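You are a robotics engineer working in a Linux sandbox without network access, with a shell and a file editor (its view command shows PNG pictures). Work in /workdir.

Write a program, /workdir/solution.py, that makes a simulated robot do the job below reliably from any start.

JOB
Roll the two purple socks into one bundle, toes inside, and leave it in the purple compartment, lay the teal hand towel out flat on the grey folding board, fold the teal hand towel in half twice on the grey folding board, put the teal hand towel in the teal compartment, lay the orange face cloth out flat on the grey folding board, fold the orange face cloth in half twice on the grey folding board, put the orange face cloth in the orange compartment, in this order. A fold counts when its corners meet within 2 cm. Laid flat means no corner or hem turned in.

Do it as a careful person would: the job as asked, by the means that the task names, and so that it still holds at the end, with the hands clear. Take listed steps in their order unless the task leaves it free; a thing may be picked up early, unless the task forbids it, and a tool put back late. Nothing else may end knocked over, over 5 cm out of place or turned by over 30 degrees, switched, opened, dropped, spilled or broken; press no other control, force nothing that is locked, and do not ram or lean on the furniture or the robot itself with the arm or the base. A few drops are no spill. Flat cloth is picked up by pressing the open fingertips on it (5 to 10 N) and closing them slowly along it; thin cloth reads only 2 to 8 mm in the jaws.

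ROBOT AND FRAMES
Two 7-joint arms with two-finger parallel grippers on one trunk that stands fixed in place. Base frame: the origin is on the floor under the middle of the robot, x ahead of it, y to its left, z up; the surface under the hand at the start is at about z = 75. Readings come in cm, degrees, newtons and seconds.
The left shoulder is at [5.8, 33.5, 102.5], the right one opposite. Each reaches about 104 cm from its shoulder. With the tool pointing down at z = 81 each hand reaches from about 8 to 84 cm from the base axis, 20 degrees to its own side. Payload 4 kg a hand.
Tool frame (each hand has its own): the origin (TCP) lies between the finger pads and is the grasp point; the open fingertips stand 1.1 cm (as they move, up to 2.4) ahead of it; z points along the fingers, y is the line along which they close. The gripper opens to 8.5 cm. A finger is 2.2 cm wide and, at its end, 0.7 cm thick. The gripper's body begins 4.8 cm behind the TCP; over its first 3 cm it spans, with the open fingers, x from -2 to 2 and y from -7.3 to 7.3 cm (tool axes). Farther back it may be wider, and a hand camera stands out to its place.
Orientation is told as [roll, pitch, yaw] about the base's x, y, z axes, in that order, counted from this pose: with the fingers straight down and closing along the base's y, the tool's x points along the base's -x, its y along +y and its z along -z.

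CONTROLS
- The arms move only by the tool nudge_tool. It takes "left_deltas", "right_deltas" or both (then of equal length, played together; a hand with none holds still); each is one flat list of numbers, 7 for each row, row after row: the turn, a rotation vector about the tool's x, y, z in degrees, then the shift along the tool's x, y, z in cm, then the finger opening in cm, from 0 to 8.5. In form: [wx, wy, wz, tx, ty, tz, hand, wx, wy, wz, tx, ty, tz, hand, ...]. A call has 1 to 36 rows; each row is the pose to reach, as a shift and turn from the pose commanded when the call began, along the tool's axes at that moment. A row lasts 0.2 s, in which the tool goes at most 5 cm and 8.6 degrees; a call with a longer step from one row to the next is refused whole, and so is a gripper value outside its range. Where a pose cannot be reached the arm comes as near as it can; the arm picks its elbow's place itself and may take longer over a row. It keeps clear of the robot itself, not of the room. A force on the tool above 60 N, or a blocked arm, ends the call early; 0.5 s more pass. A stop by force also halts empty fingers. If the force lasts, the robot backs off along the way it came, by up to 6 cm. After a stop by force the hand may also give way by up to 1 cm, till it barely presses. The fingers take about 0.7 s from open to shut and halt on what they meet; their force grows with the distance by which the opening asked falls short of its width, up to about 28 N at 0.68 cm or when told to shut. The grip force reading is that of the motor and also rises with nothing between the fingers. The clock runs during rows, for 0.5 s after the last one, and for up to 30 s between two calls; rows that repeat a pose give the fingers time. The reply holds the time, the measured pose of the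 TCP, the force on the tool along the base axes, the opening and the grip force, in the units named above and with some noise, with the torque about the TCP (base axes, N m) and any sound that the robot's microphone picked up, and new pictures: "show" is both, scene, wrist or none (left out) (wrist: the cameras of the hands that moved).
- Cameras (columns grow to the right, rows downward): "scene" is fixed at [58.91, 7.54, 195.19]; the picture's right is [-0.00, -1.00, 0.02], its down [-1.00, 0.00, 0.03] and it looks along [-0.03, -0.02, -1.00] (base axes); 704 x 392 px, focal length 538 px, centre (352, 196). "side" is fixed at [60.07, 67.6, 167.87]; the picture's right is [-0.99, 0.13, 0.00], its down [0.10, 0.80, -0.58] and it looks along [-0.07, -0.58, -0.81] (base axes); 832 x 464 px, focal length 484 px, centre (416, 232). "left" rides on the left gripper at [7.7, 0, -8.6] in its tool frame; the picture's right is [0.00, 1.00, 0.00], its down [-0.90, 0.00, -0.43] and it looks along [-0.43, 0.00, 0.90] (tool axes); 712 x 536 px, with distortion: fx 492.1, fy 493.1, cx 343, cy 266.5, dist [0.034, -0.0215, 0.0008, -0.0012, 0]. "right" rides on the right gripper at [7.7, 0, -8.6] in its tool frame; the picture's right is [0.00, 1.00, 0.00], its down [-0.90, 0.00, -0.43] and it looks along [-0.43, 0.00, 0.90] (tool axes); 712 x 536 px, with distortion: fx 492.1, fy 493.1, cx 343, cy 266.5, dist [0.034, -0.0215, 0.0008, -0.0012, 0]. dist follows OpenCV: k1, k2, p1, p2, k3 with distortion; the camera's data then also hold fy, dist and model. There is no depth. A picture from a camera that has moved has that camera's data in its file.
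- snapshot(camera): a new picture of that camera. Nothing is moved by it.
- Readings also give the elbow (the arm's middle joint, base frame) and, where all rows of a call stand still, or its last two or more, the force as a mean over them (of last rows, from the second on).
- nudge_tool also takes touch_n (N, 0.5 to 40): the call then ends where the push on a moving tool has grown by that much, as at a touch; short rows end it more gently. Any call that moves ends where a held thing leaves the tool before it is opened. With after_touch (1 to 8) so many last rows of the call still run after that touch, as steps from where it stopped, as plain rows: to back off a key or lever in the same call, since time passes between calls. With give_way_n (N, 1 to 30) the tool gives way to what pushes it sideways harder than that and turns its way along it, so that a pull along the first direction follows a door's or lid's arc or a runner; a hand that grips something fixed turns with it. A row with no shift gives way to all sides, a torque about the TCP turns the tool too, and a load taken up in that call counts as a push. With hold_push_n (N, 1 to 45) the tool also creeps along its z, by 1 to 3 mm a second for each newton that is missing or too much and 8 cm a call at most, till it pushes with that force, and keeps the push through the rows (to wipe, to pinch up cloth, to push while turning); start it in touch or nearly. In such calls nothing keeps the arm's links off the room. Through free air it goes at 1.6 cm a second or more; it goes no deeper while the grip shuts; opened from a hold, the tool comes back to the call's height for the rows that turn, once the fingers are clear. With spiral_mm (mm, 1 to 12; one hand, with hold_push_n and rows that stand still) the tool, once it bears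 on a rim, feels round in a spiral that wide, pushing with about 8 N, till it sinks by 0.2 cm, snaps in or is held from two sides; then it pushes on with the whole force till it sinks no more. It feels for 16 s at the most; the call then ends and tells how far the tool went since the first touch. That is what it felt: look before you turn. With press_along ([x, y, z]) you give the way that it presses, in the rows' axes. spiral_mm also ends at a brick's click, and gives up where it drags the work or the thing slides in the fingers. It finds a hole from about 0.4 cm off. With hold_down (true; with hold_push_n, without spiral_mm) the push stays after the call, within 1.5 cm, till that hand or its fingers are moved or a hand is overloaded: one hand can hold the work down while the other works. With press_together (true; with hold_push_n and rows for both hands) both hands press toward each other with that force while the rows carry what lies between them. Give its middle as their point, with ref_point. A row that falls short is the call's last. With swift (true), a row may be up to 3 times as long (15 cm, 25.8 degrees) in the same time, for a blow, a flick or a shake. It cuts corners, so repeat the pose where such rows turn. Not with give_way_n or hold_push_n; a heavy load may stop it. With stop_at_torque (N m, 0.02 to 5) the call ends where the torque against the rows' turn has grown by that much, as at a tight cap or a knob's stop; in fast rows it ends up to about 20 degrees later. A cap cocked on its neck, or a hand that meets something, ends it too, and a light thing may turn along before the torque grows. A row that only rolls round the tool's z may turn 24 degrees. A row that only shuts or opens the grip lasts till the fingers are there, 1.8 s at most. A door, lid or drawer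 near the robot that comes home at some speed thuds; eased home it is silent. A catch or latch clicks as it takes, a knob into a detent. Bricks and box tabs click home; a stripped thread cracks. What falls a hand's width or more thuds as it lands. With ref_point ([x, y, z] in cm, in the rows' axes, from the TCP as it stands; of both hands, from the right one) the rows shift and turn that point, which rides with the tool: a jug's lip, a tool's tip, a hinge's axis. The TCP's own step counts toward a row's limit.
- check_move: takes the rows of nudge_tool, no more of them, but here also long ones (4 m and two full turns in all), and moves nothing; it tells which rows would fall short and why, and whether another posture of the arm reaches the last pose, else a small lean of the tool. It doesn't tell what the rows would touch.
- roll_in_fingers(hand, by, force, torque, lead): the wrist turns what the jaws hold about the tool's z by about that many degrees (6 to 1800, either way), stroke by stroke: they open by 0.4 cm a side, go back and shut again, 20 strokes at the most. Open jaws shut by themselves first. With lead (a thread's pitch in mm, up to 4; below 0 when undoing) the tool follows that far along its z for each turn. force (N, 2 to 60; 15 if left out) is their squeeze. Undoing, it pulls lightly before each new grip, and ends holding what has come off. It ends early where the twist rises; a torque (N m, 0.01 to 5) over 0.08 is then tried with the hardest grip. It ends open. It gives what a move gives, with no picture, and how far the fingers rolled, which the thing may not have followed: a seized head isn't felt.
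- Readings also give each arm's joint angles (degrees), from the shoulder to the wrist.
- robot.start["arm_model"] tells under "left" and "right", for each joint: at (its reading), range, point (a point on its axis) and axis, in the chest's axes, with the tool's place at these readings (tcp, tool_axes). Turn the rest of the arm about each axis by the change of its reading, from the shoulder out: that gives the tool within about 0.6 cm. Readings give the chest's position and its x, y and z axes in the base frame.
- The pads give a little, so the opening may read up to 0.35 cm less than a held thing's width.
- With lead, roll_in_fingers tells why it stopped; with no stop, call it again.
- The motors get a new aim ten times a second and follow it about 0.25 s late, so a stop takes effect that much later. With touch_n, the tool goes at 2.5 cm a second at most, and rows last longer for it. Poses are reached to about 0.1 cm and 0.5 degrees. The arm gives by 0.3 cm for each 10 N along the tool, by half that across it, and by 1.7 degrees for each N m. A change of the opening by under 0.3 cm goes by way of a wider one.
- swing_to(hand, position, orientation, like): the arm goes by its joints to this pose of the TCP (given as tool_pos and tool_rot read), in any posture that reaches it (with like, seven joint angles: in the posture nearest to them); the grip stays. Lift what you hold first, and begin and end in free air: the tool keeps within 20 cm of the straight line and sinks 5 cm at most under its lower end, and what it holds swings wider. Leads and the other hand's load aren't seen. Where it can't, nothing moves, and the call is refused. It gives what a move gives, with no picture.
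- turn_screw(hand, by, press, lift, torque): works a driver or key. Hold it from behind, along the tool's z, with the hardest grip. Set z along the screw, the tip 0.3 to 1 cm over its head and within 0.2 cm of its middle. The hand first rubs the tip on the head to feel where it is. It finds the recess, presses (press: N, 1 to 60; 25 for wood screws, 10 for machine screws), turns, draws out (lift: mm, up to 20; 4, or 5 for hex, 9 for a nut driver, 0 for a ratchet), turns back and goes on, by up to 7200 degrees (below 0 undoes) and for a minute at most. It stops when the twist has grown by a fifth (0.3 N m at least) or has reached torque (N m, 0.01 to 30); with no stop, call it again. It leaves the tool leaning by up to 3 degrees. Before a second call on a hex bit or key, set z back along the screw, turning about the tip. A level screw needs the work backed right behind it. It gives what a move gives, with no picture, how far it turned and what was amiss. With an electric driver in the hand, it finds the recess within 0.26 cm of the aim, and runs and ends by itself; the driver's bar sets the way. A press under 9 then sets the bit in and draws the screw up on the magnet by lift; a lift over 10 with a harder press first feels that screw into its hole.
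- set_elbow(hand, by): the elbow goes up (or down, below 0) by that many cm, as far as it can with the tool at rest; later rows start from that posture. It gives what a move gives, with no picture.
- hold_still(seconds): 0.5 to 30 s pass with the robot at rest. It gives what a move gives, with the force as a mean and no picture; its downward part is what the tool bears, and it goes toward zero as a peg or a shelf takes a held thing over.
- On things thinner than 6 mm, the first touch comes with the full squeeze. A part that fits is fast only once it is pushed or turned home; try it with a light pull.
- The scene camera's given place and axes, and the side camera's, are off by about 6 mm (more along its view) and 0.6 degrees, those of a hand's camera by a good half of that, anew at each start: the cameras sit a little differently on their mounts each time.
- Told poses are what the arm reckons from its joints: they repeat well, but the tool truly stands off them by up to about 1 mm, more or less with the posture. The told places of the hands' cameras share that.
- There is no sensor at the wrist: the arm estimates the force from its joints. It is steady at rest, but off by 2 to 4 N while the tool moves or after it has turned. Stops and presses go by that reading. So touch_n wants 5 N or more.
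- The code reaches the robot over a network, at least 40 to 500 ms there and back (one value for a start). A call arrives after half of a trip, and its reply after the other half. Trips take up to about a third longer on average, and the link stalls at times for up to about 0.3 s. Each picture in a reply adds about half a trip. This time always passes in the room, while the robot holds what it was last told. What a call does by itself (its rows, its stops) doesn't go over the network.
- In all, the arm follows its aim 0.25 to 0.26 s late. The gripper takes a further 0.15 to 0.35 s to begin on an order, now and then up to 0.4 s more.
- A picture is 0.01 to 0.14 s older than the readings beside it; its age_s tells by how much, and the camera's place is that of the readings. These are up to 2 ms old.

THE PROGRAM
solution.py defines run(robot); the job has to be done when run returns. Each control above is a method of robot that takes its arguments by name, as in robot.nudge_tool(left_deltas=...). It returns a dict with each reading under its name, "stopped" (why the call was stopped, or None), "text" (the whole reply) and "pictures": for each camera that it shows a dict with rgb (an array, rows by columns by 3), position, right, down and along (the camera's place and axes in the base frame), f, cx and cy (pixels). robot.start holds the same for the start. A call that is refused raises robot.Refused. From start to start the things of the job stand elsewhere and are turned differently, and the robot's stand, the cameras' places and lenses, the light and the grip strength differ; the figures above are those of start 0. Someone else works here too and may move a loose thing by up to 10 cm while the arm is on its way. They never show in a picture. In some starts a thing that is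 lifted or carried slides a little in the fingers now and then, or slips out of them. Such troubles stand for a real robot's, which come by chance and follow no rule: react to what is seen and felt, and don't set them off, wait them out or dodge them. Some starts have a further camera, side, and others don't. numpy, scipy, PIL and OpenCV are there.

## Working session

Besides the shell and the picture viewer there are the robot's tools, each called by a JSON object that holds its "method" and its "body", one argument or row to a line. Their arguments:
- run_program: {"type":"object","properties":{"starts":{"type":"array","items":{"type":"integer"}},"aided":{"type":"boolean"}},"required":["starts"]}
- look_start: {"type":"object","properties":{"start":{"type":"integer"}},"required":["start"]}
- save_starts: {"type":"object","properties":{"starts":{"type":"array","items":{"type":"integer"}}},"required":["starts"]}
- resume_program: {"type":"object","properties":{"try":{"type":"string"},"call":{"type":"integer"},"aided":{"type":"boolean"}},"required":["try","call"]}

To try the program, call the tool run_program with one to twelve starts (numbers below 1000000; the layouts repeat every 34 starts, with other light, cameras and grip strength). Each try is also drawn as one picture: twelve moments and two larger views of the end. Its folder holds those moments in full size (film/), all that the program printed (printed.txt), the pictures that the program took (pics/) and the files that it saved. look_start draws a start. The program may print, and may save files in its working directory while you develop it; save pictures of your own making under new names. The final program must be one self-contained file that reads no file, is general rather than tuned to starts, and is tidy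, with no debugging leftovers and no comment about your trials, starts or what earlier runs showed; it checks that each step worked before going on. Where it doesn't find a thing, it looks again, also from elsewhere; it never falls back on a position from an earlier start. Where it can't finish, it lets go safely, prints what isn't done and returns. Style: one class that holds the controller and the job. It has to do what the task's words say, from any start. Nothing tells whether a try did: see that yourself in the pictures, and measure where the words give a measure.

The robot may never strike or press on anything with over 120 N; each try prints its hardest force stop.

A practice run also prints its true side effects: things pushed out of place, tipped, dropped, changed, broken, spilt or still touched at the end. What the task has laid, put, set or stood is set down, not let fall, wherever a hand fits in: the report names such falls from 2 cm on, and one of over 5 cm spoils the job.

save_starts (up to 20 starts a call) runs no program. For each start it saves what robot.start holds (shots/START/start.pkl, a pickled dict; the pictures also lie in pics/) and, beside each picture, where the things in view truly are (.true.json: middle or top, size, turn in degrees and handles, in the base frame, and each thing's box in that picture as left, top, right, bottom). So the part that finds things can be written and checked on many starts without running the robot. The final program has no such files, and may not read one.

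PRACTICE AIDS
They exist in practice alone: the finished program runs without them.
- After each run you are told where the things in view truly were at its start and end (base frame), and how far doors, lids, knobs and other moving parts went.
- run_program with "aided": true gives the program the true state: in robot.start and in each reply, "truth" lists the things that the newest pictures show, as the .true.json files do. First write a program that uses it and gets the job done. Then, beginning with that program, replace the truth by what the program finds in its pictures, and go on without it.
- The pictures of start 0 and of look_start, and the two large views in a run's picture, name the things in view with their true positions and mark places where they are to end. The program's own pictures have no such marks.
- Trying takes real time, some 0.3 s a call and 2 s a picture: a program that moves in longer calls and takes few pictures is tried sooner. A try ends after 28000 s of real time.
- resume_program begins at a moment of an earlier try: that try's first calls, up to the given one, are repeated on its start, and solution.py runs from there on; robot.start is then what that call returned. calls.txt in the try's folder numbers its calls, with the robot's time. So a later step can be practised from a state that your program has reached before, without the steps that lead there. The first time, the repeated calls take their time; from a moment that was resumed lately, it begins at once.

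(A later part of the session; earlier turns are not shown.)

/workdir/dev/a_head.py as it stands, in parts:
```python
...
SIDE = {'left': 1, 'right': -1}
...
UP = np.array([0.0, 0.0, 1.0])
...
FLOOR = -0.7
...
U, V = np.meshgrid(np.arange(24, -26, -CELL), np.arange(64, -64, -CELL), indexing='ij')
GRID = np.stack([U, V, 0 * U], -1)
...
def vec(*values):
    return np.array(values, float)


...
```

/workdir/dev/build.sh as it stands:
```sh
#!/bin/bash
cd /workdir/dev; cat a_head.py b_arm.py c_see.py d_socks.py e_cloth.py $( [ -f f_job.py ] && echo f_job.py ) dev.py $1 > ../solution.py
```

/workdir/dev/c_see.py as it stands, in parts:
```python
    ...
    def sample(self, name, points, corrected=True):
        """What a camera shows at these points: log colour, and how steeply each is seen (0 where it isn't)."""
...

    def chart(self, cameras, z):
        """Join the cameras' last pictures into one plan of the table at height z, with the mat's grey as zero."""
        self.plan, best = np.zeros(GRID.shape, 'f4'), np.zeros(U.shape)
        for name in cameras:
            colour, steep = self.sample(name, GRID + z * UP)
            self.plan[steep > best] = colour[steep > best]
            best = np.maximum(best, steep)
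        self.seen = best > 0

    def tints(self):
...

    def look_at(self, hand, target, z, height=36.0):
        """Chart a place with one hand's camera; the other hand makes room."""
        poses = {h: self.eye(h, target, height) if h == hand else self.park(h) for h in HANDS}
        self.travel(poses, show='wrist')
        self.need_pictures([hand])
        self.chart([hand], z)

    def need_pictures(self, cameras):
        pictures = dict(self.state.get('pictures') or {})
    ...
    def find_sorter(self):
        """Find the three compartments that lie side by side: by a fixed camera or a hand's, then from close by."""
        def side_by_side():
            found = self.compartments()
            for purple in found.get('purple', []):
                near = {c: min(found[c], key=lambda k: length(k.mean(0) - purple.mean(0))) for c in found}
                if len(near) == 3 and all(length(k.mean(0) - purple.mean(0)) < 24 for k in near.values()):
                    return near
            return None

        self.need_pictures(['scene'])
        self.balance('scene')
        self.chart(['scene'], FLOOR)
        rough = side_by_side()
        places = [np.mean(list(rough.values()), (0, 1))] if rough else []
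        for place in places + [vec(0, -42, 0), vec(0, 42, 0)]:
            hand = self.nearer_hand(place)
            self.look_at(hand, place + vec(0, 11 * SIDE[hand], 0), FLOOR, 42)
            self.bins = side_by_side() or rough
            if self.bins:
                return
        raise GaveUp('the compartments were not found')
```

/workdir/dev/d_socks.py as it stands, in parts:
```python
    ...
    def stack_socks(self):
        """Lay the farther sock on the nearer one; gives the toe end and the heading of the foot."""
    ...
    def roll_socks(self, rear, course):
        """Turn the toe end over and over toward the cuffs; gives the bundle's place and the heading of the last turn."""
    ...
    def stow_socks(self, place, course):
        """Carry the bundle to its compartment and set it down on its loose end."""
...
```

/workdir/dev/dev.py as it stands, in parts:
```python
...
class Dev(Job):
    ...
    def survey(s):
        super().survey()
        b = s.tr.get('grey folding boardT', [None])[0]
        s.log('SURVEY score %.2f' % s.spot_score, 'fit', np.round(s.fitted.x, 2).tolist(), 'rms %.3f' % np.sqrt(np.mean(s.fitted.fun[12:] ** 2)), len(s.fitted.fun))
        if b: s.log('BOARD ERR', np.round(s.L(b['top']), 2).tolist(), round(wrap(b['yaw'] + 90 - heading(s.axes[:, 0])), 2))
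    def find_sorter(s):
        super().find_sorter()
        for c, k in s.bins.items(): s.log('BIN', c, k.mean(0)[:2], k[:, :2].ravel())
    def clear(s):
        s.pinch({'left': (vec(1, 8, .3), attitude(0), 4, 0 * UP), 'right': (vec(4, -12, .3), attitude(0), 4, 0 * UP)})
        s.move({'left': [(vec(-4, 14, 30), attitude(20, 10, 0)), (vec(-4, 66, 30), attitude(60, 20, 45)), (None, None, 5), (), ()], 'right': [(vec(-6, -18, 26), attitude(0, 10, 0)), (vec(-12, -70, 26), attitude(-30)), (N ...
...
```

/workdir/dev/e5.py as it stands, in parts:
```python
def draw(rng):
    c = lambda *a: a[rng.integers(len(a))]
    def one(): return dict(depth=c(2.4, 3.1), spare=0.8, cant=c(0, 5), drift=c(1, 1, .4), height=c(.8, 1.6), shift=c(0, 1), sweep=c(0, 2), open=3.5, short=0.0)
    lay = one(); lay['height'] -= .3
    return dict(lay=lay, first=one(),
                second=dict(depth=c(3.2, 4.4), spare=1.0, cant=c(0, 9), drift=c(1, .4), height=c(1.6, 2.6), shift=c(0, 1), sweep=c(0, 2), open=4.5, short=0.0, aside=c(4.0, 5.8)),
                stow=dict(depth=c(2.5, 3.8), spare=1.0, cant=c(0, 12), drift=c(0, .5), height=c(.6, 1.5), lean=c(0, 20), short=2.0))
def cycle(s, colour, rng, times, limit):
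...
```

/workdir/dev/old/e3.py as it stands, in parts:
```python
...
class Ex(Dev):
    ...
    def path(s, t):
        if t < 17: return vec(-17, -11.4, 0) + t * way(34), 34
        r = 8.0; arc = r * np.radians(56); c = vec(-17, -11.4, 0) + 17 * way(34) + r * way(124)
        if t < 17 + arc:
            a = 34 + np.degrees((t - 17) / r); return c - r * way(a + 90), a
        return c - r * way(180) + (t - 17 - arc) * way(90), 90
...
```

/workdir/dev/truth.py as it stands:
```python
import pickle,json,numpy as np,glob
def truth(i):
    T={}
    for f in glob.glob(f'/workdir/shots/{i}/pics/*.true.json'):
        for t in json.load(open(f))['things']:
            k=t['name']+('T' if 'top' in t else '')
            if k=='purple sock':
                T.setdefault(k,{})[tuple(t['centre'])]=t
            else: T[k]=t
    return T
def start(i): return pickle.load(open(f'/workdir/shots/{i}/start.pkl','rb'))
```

```bash
cd /workdir/dev && cat > fake.py <<'E'
"""kinematic stand-in for the robot, to catch coding errors before a real try"""
import sys,os; sys.path.insert(0,'/workdir/dev')
from truth import *
import cv2
from scipy.spatial.transform import Rotation as Rot
R0=np.diag([-1.,1,-1])
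class Refused(Exception): pass
G=np.array([128,135,143.])
def col(a,b,l=0): return tuple(float(x) for x in np.clip((G+4)*np.exp([a+l,l,b+l])-4,0,255))
TEAL,ORANGE,PURPLE=col(-.42,-.05,-.08),col(.41,-.55,-.06),col(.21,.34,-.5)
def rect(u,v,a,b): return [(u-a/2,v-b/2),(u+a/2,v-b/2),(u+a/2,v+b/2),(u-a/2,v+b/2)]
BASE=[(col(.21,-.37),rect(0,0,38,44)),(col(0,0),rect(0,0,36,42)),(col(-.57,-.06,-.2),rect(7.6,-40.3,16.6,30.8)),(col(.52,-.78),rect(-9.6,-33.1,16.6,16.3)),(col(.3,.45,-.6),rect(-9.6,-48.8,16.6,13.9))]
SOCK=np.array([(-17,-11.4),(-12,-13),(5,-1.6),(5,21),(-3.3,21),(-3.3,2.8),(-16.6,-6.2)])
class Fake:
    Refused=Refused
    def __init__(s,i):
        s.start=start(i); T=truth(i); s.start['truth']=[t for k,v in T.items() for t in (v.values() if k=='purple sock' else [v])]
        s.st={k:v for k,v in s.start.items() if k!='pictures'}; s.b=T['grey folding boardT']; s.polys=[]; s.hook=None; s.lean=[]
    def pic(s,h):
        if h not in('left','right'): return s.start['pictures'][h]
        R=Rot.from_euler('xyz',s.st[h+'_tool_rot'],degrees=True).as_matrix()@R0; c=dict(s.start['pictures'][h]); c['dist']=np.zeros(5)
        c['position']=np.array(s.st[h+'_tool_pos'])+R@[7.7,0,-8.6]; c['right']=R@[0,1,0]; c['down']=R@[-.9026,0,-.4305]; c['along']=R@[-.4305,0,.9026]
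        T=np.full((800,1600,3),col(.28,-.38,-.4),'u1'); a=np.radians(s.b['yaw']+90); A=np.array([[np.cos(a),np.sin(a)],[-np.sin(a),np.cos(a)]])
        for k,P in BASE+s.polys: cv2.fillPoly(T,[np.round((np.array(P)[:,::-1]+(80,40))*10).astype('i4')],k)
        x,y=np.meshgrid((np.arange(712)-c['cx'])/c['f'],(np.arange(536)-c['cy'])/c['fy']); d=x[...,None]*c['right']+y[...,None]*c['down']+c['along']
        p=c['position']+[.2,-.2,0]; t=(76.2-p[2])/np.minimum(d[...,2],-1e-3); P=((p+t[...,None]*d)[...,:2]-s.b['top'][:2])@A.T
        c['rgb']=cv2.remap(T,((P[...,1]+80)*10).astype('f4'),((P[...,0]+40)*10).astype('f4'),1); return c
    def joints(s,h):
        R=Rot.from_euler('xyz',s.st[h+'_tool_rot'],degrees=True).as_matrix()@R0; g=1 if h=='left' else -1
        y=(np.degrees(np.arctan2(R[1,1],R[0,1]))-90)*g; s.st[h+'_joint angles']=[0,30,-20,80,0,70,150-((y+30)%360-30)]
    def swing_to(s,hand,position,orientation,like):
        s.st[hand+'_tool_pos']=position; s.st[hand+'_tool_rot']=orientation; s.joints(hand); return dict(s.st,text='',pictures={})
    def nudge_tool(s,show=None,**a):
        hs=[h for h in('left','right') if h+'_deltas' in a]; stop=None
        assert len({len(a[h+'_deltas']) for h in hs})==1
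        for h in hs:
            D=np.array(a[h+'_deltas']).reshape(-1,7); assert len(D)<=36 and np.isfinite(D).all()
            m=3 if a.get('swift') else 1; E=np.vstack([np.zeros(7),D]); Q=Rot.from_rotvec(E[:,:3],degrees=True)
            assert np.linalg.norm(np.diff(E[:,3:6],axis=0),axis=1).max()<=5*m and np.degrees((Q[:-1].inv()*Q[1:]).magnitude()).max()<=8.6*m
            if 'touch_n' in a: D=D[:max(1,len(D)*4//10)]; Q=Q[:len(D)+1]; stop='stopped in row %d'%len(D)
            R=Rot.from_euler('xyz',s.st[h+'_tool_rot'],degrees=True).as_matrix()@R0
            s.st[h+'_tool_pos']=(np.array(s.st[h+'_tool_pos'])+R@D[-1,3:6]).tolist(); s.st[h+'_tool_rot']=Rot.from_matrix(R@Q[-1].as_matrix()@R0).as_euler('xyz',degrees=True).tolist(); s.st[h+'_opening']=max(D[-1,6],.4); s.joints(h)
        s.st['clock']+=len(D)*.2+.8
        return dict(s.st,text='',stopped=stop,pictures={h:s.pic(h) for h in (hs if show else [])})
    def snapshot(s,camera): return dict(s.st,text='',pictures={camera:s.pic(camera)})
E
cat > t_fake.py <<'E'
import sys,os; sys.path.insert(0,'/workdir/dev'); sys.path.insert(0,'/workdir')
os.makedirs('/tmp/t',exist_ok=True); os.chdir('/tmp/t')
from fake import *; import solution as S
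r=Fake(int(sys.argv[1])); r.polys=[(PURPLE,SOCK),(PURPLE,SOCK+(12.8,-6)),(TEAL,rect(8,35,16,16)),(ORANGE,rect(-8,35,16,16))]
s=S.Dev(r); s.P=S.draw(np.random.default_rng(0)); s.survey(); s.find_sorter()
def after(name,polys):
    f=getattr(s,name); polys=list(polys)
    def g(*a,**k):
        x=f(*a,**k)
        if polys: r.polys=polys.pop(0)
        return x
    setattr(s,name,g)
T=r.polys[2:]
after('let_go',[[(PURPLE,SOCK)]+T]*3+[[(PURPLE,rect(-7,-6,8,8))]+T]+[T]+[[(TEAL,p)] for p in ([(-5,18),(-9,-10),(0,-19),(8,-12)],[(-15,-5),(-15,19),(10,19),(13,0),(2,-15)],rect(-3,0,25,40),rect(-9,0,12.5,40),rect(-9,10,12.5,20))])
s.stow_socks(*s.roll_socks(*s.stack_socks())); S.cycle(s,'teal',np.random.default_rng(0),1,0); s.clear()
E
python3 t_fake.py 1; grep -v TRUE /tmp/t/log.txt | cut -c1-170 | sed 's/F \[0 0 0\]//g; s/j 0,30,-20,80,0,70,/j/g; s/nudge//'
```

```text
[  2.6    1 #1]  .  swift 9 l [-12.   36.3  26.9]  o8.50 j59 9 r [-12.8   1.1   6.9]  o0.40 j60
[  4.0    1 #2]  .   3 r [-12.8   1.1   4.9]  o0.40 j60
[  6.4    1 #3]  .  touch_n 20 r [-12.8   1.1   2.5]  o0.40 j60
[  8.0    1 #4]  .  hold_push_n 4 r [-12.8   1.1   2.5]  o0.40 j60
[ 10.2    1 #5]  .  swift,show 7 l [-4.  19.3 27.9]  o8.50 j59 7 r [ -4.  -19.3  27.9]  o8.50 j60
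[ 12.8    2 #6]  .  swift,show 9 l [-1.  17.  19.1]  o8.50 j-30 9 r [ -1.  -17.   19.1]  o8.50 j-30
[ 16.2    2 #7]  .  swift,show 13 l [-12.   17.   19.1]  o8.50 j129 13 r [-12.  -17.   19.1]  o8.50 j129
[ 16.2    2 #7] SURVEY score 1.08 fit [-0.2, 0.0, 0.0, 18.18, 21.07, -0.01, -0.13, -0.2, -0.14, 0.04, 0.05, 0.01, -0.12, -0.19, -0.13, -0.03, -0.05] rms 0.008 454
[ 16.2    2 #7] BOARD ERR [0.2, -0.2, 0.1] -0.0
[ 16.2    2 #8]  . snaps camera
[ 18.8    2 #9]  .  swift,show 9 l [-12.   36.3  26.9]  o8.50 j59 9 r [ -7.1 -53.5  30.7]  o8.50 j60
[ 18.8    2 #9] BIN purple [ -9.7 -48.6] [-18.  -41.6 -18.1 -55.3  -1.3 -55.9  -1.3 -41.6]
[ 18.8    2 #9] BIN teal [  7.9 -42.2] [ -0.4 -29.2  -0.4 -55.7  16.3 -55.7  16.2 -28. ]
[ 18.8    2 #9] BIN orange [ -9.7 -35.5] [-18.1 -30.6 -18.1 -41.   -1.3 -41.   -1.3 -29.4]
[ 21.0    2 #10]  .  swift,show 7 l [-4.  21.3 27.9]  o8.50 j59 7 r [ -4.  -21.3  27.9]  o8.50 j60
[ 23.6    3 #11]  .  swift,show 9 l [10.6 12.4  9.7]  o2.50 j149 9 r [ -1.1 -12.1   9.6]  o2.50 j94
[ 25.2    3 #12]  .   4 l [10.6 12.4  3. ]  o2.50 j149 4 r [ -1.1 -12.1   2.9]  o2.50 j94
[ 28.6    3 #13]  .  hold_push_n,show 13 l [10.6 12.4  3. ]  o0.40 j149 13 r [ -1.1 -12.1   2.9]  o0.40 j94
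[ 31.4    3 #14]  .   10 l [-1.8 18.4  3.4]  o0.40 j150 10 r [-13.9  -6.1   3.4]  o0.40 j93
[ 33.6    3 #15]  .   7 l [-1.8 18.4  9.4]  o3.00 j150 7 r [-13.9  -6.1   9.4]  o3.00 j93
[ 36.2    3 #16]  .  swift,show 9 l [-4.  21.3 27.9]  o8.50 j59 9 r [ -4.  -21.3  27.9]  o8.50 j60
[ 38.4    3 #17]  .  swift,show 7 l [-14.4  -7.9  17.4]  o8.50 j25 7 r [-12.  -36.3  26.9]  o8.50 j60
[ 40.2    4 #18]  .  swift 5 l [-15.1 -10.5   9. ]  o4.50 j25
[ 41.8    4 #19]  .   4 l [-15.1 -10.5   2.3]  o4.50 j25
[ 45.2    4 #20]  .  hold_push_n,show 13 l [-15.1 -10.5   2.3]  o0.40 j25
[ 47.8    4 #21]  .   9 l [-9.8 -6.9  3. ]  o0.40 j26
[ 50.2    4 #22]  .   8 l [-6.8 -4.9  9.2]  o2.40 j26
[ 52.0    4 #23]  .  swift,show 5 l [-9.9 -5.2 17.4]  o8.50 j26 5 r [-12.  -36.3  26.9]  o8.50 j60
[ 53.8    4 #24]  .  swift 5 l [-14.7 -10.2   9. ]  o4.90 j26
[ 55.4    4 #25]  .   4 l [-14.7 -10.2   2.3]  o4.90 j26
[ 58.8    4 #26]  .  hold_push_n,show 13 l [-14.7 -10.2   2.3]  o0.40 j26
[ 61.4    4 #27]  .   9 l [-8.7 -6.2  3.3]  o0.40 j26
[ 63.8    4 #28]  .   8 l [-5.8 -4.2  9.5]  o2.40 j26
[ 65.6    4 #29]  .  swift,show 5 l [-9.3 -4.7 17.4]  o8.50 j26 5 r [-12.  -36.3  26.9]  o8.50 j60
[ 67.4    4 #30]  .  swift 5 l [-14.5 -10.1   8.9]  o5.30 j26
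[ 69.0    4 #31]  .   4 l [-14.5 -10.1   2.2]  o5.30 j26
[ 72.4    4 #32]  .  hold_push_n,show 13 l [-14.5 -10.1   2.2]  o0.40 j26
[ 75.0    4 #33]  .   9 l [-7.9 -5.6  3.6]  o0.40 j26
[ 77.4    4 #34]  .   8 l [-4.9 -3.6  9.8]  o2.40 j26
[ 79.2    4 #35]  .  swift,show 5 l [-8.8 -4.4 17.4]  o8.50 j26 5 r [-12.  -36.3  26.9]  o8.50 j60
[ 81.8    5 #36]  .  swift,show 9 l [-12.   36.3  26.9]  o8.50 j59 9 r [-6.9 -9.5 20.9]  o8.50 j60
[ 84.0    5 #37]  .  swift 7 r [-7.  -6.   8.4]  o8.50 j93
[ 85.6    5 #38]  .   4 r [-7.  -6.   1.7]  o8.50 j93
[ 89.0    5 #39]  .  hold_push_n,show 13 r [-7.  -6.   1.7]  o0.40 j93
[ 94.0    5 #40]  .   21 r [ -9.7 -48.6   2.1]  o0.40 j150
[ 96.2    5 #41]  .   7 r [ -9.7 -48.6   8.1]  o7.00 j150
[ 98.8    5 #42]  .  swift,show 9 l [-12.   36.3  26.9]  o8.50 j59 9 r [ -9.7 -55.9  18.9]  o8.50 j60
[101.0    5 #43]  .  swift,show 7 l [-1.5 44.1 28.9]  o8.50 j60 7 r [-12.  -36.3  26.9]  o8.50 j60
[102.8    5 #44]  .  swift,show 5 l [ 4.4 43.9 22.7]  o8.50 j60 5 r [-12.  -36.3  26.9]  o8.50 j60
[105.0    6 #45]  .  swift,show 7 l [ 2.7 29.7  9. ]  o4.00 j59
[106.6    6 #46]  .   4 l [ 2.7 29.7  2.3]  o4.00 j59
[110.0    6 #47]  .  hold_push_n,show 13 l [ 2.7 29.7  2.3]  o0.40 j59
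[118.0    6 #48]  .   36 l [-4.  17.8  3.8]  o0.40 j59
[120.2    6 #49]  .   7 l [-4.  17.8  9.8]  o4.00 j59
[122.0    6 #50]  .  swift,show 5 l [-4.  21.3 27.9]  o8.50 j59 5 r [ -4.  -21.3  27.9]  o8.50 j60
[122.0    6 #50] NOTE sides [36.9 10.6 32.5  0.3] 310.5300000000001 [ -5.2  17.6  -0.2 -19.    7.9 -12.1  -4.9  17.7]
[122.0    6 #50] pair [-5.  17.6] 0.00 [ -0.  -18.8] 0.72 False
[122.0    6 #50] pair [-5.  17.6] 0.00 [ -0.  -18.8] 0.72 False
[124.2    6 #51]  .  swift,show 7 l [-4.6 14.8  9.8]  o4.00 j52 7 r [  0.1 -16.1   9.8]  o4.00 j67
[125.8    6 #52]  .   4 l [-4.6 14.8  3.1]  o4.00 j52 4 r [  0.1 -16.1   3.1]  o4.00 j67
[129.2    6 #53]  .  hold_push_n,show 13 l [-4.6 14.8  3.1]  o0.40 j52 13 r [  0.1 -16.1   3.1]  o0.40 j67
[131.8    7 #54]  .   9 l [-0.  15.4 32.6]  o0.40 j59 9 r [  0.  -15.4  32.6]  o0.40 j60
[134.0    7 #55]  .  touch_n 19 l [-0.  18.8 32.6]  o0.40 j59 19 r [  0.  -18.8  32.6]  o0.40 j60
[134.0    7 #55] NOTE span 34.54824583555774
[138.8    7 #56]  .   20 l [-13.5  17.9   3.1]  o0.40 j59 20 r [-13.5 -17.9   3.1]  o0.40 j60
[141.0    7 #57]  .   7 l [-13.5  17.9   9.1]  o3.50 j59 7 r [-13.5 -17.9   9.1]  o3.50 j60
[143.2    7 #58]  .  swift,show 7 l [-4.  21.3 27.9]  o8.50 j59 7 r [ -4.  -21.3  27.9]  o8.50 j60
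[143.2    7 #58] NOTE sides [24.2 19.6 34.7 24.9] 756.2800000000002 [-15.   19.  -14.9  -5.3   2.2 -14.9   9.9  18.9]
[143.2    7 #58] pair [ 9.8 18.8] 0.50 [-14.9  18.9] 0.72 True
[143.2    7 #58] pair [ 9.8 18.8] 0.50 [-14.9  18.9] 0.72 True
[145.8    7 #59]  .  swift,show 9 l [-13.8  17.9   9.8]  o3.90 j-29 9 r [ 7.6 17.  10.3]  o3.90 j154
[147.4    7 #60]  .   4 l [-13.8  17.9   3.1]  o3.90 j-29 4 r [ 7.6 17.   3.6]  o3.90 j154
[150.8    7 #61]  .  hold_push_n,show 13 l [-13.8  15.9   3.1]  o0.40 j-29 13 r [ 7.5 15.   3.6]  o0.40 j154
[154.8    7 #62]  .   16 l [-0.  11.2 32.6]  o0.40 j59 16 r [  0.  -11.2  32.6]  o0.40 j60
[157.6    7 #63]  .  touch_n 27 l [-0.  16.2 32.6]  o0.40 j59 27 r [  0.  -16.2  32.6]  o0.40 j60
[157.6    7 #63] NOTE span 29.243901565812035
[162.4    7 #64]  .   20 l [-13.5  15.2   3.1]  o0.40 j59 20 r [-13.5 -15.2   3.1]  o0.40 j60
[164.6    7 #65]  .   7 l [-13.5  15.2   9.1]  o3.50 j59 7 r [-13.5 -15.2   9.1]  o3.50 j60
[166.8    7 #66]  .  swift,show 7 l [-4.  21.3 27.9]  o8.50 j59 7 r [ -4.  -21.3  27.9]  o8.50 j60
[166.8    8 #66] NOTE sides [40.  24.8 39.8 24.9] 999.4400000000002 [-15.5  20.  -15.5 -20.    9.4 -19.9   9.4  19.9]
[166.8    8 #66] P {'lay': {'depth': 3.1, 'spare': 0.8, 'cant': 5, 'drift': 1, 'height': 0.5, 'shift': 0, 'sweep': 0, 'open': 3.5, 'short': 0.0}, 'first': {'depth': 2.4, 
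[169.0    8 #67]  .  swift,show 7 l [ 8.6 19.1  9.7]  o3.20 j60 7 r [  8.6 -19.    9.6]  o3.20 j60
[170.6    8 #68]  .   4 l [ 8.6 19.1  3. ]  o3.20 j60 4 r [  8.6 -19.    2.9]  o3.20 j60
[174.0    8 #69]  .  hold_push_n,show 13 l [ 7.  19.1  3. ]  o0.40 j60 13 r [  7.  -19.    2.9]  o0.40 j60
[174.0    8 #69] NOTE pinched
[177.8    8 #70]  .  show 15 l [-13.1  19.    4.2]  o0.40 j60 15 r [-13.1 -19.    4.2]  o0.40 j60
[177.8    8 #70] NOTE put
[180.0    8 #71]  .   7 l [-17.2  18.9  10.2]  o3.50 j60 7 r [-17.2 -19.   10.2]  o3.50 j60
[182.2    8 #72]  .  swift,show 7 l [-4.  21.3 27.9]  o8.50 j59 7 r [ -4.  -21.3  27.9]  o8.50 j60
[182.2    8 #72] box [-15.   19.9 -15.  -19.9  -2.8 -19.9  -2.8  19.9]
[184.0    8 #73]  .  swift 5 r [-12.  -36.3  26.9]  o8.50 j60
[187.0    8 #74]  .  swift,show 11 l [ -9.8 -18.5   9.8]  o5.40 j149
[188.6    8 #75]  .   4 l [ -9.8 -18.5   3.1]  o5.40 j149
[192.0    8 #76]  .  hold_push_n,show 13 l [ -9.8 -17.4   3.1]  o0.40 j149
[192.0    8 #76] NOTE pinched
[197.2    9 #77]  .  show 22 l [-9.2 15.5  5. ]  o0.40 j149
[197.2    9 #77] NOTE put
[199.4    9 #78]  .   7 l [-9.2 20.2 11. ]  o4.50 j149
[202.0    9 #79]  .  swift,show 9 l [-4.  21.3 27.9]  o8.50 j59 9 r [ -4.  -21.3  27.9]  o8.50 j60
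[202.0    9 #79] box [-15.   19.9 -15.    0.4  -2.9   0.4  -2.9  19.9]
[203.8    9 #80]  .  swift 5 l [-12.   36.3  26.9]  o8.50 j59
[206.4    9 #81]  .  swift,show 9 r [-8.9  1.8  9.2]  o4.80 j149
[208.0    9 #82]  .   4 r [-8.9  1.8  2.5]  o4.80 j149
[211.4    9 #83]  .  hold_push_n,show 13 r [-8.9  3.   2.5]  o0.40 j149
[211.4    9 #83] NOTE pinched
[217.8    9 #84]  .  show 28 r [  7.5 -31.4  24.3]  o0.40 j150
[217.8    9 #84] NOTE hanging
[222.0    9 #85]  .  show 17 r [  7.7 -49.9   3.3]  o0.40 j150
[222.0    9 #85] NOTE put
[224.2    9 #86]  .   7 r [  7.7 -49.2   9.3]  o4.00 j150
[226.8    9 #87]  .  swift,show 9 l [-12.   36.3  26.9]  o8.50 j59 9 r [  2.1 -51.   22.3]  o8.50 j60
[229.4    9 #88]  .  swift 9 l [1.  8.  9.4]  o4.00 j149 9 r [  4.  -12.    9.4]  o4.00 j150
[231.0    9 #89]  .   4 l [1.  8.  2.7]  o4.00 j149 4 r [  4.  -12.    2.7]  o4.00 j150
[234.4    9 #90]  .  hold_push_n,show 13 l [1.  8.  2.7]  o0.40 j149 13 r [  4.  -12.    2.7]  o0.40 j150
[239.6    9 #91]  .   22 l [-4. 66. 30.]  o5.00 j90 22 r [-12. -70.  26.]  o5.00 j120
```

```bash
cd /workdir/dev && python3 - <<'E'
s=open('c_see.py').read()
s=s.replace('''    def chart(self, cameras, z):
        """Join the cameras' last pictures into one plan of the table at height z, with the mat's grey as zero."""
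        self.plan, best = np.zeros(GRID.shape, 'f4'), np.zeros(U.shape)
        for name in cameras:
            colour, steep = self.sample(name, GRID + z * UP)
            self.plan[steep > best] = colour[steep > best]
            best = np.maximum(best, steep)
        self.seen = best > 0
''','''    def chart(self, cameras, z, anew=True):
        """Join the cameras' last pictures into one plan of the table at height z, with the mat's grey as zero."""
        if anew:
            self.plan, self.steep = np.zeros(GRID.shape, 'f4'), np.zeros(U.shape, 'f4')
        for name in cameras:
            colour, steep = self.sample(name, GRID + z * UP)
            self.plan[steep > self.steep] = colour[steep > self.steep]
            self.steep = np.maximum(self.steep, steep)
        self.seen = self.steep > 0
''')
s=s.replace('''    def look_at(self, hand, target, z, height=36.0):''','''    def look_at(self, hand, target, z, height=36.0, anew=True):''').replace("        self.chart([hand], z)\n\n    def need","        self.chart([hand], z, anew)\n\n    def need")
s=s.replace('''            self.look_at(hand, place + vec(0, 11 * SIDE[hand], 0), FLOOR, 42)
''','''            for u in (-7, 10):
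                self.look_at(hand, place + vec(u, 2 * SIDE[hand], 0), FLOOR, 40, anew=u < 0)
''')
s=s.replace("places = [np.mean(list(rough.values()), (0, 1))] if rough else []","places = [(np.min(list(rough.values()), (0, 1)) + np.max(list(rough.values()), (0, 1))) / 2] if rough else []")
s=s.replace("for u in (-7, 10):","for u in (-8.5, 8.5):")
open('c_see.py','w').write(s)
E
./build.sh e5.py; python3 t_fake.py 18; grep -E 'BIN|Trace|Error' /tmp/t/log.txt; tail -1 /tmp/t/log.txt
```

```text
[ 20.6    3 #11] BIN purple [ -9.7 -48.9] [-17.9 -41.8 -17.9 -56.   -1.5 -56.   -1.5 -41.8]
[ 20.6    3 #11] BIN teal [  7.6 -40.3] [ -0.7 -24.7  -0.6 -55.9  15.9 -55.8  15.9 -24.7]
[ 20.6    3 #11] BIN orange [ -9.7 -33. ] [-17.9 -24.7 -17.9 -41.2  -1.5 -41.2  -1.5 -24.7]
[240.8   11 #93]  . nudge  22 l [-4. 66. 30.] F [0 0 0] o5.00 j 0,30,-20,80,0,70,90 22 r [-12. -70.  26.] F [0 0 0] o5.00 j 0,30,-20,80,0,70,119
```

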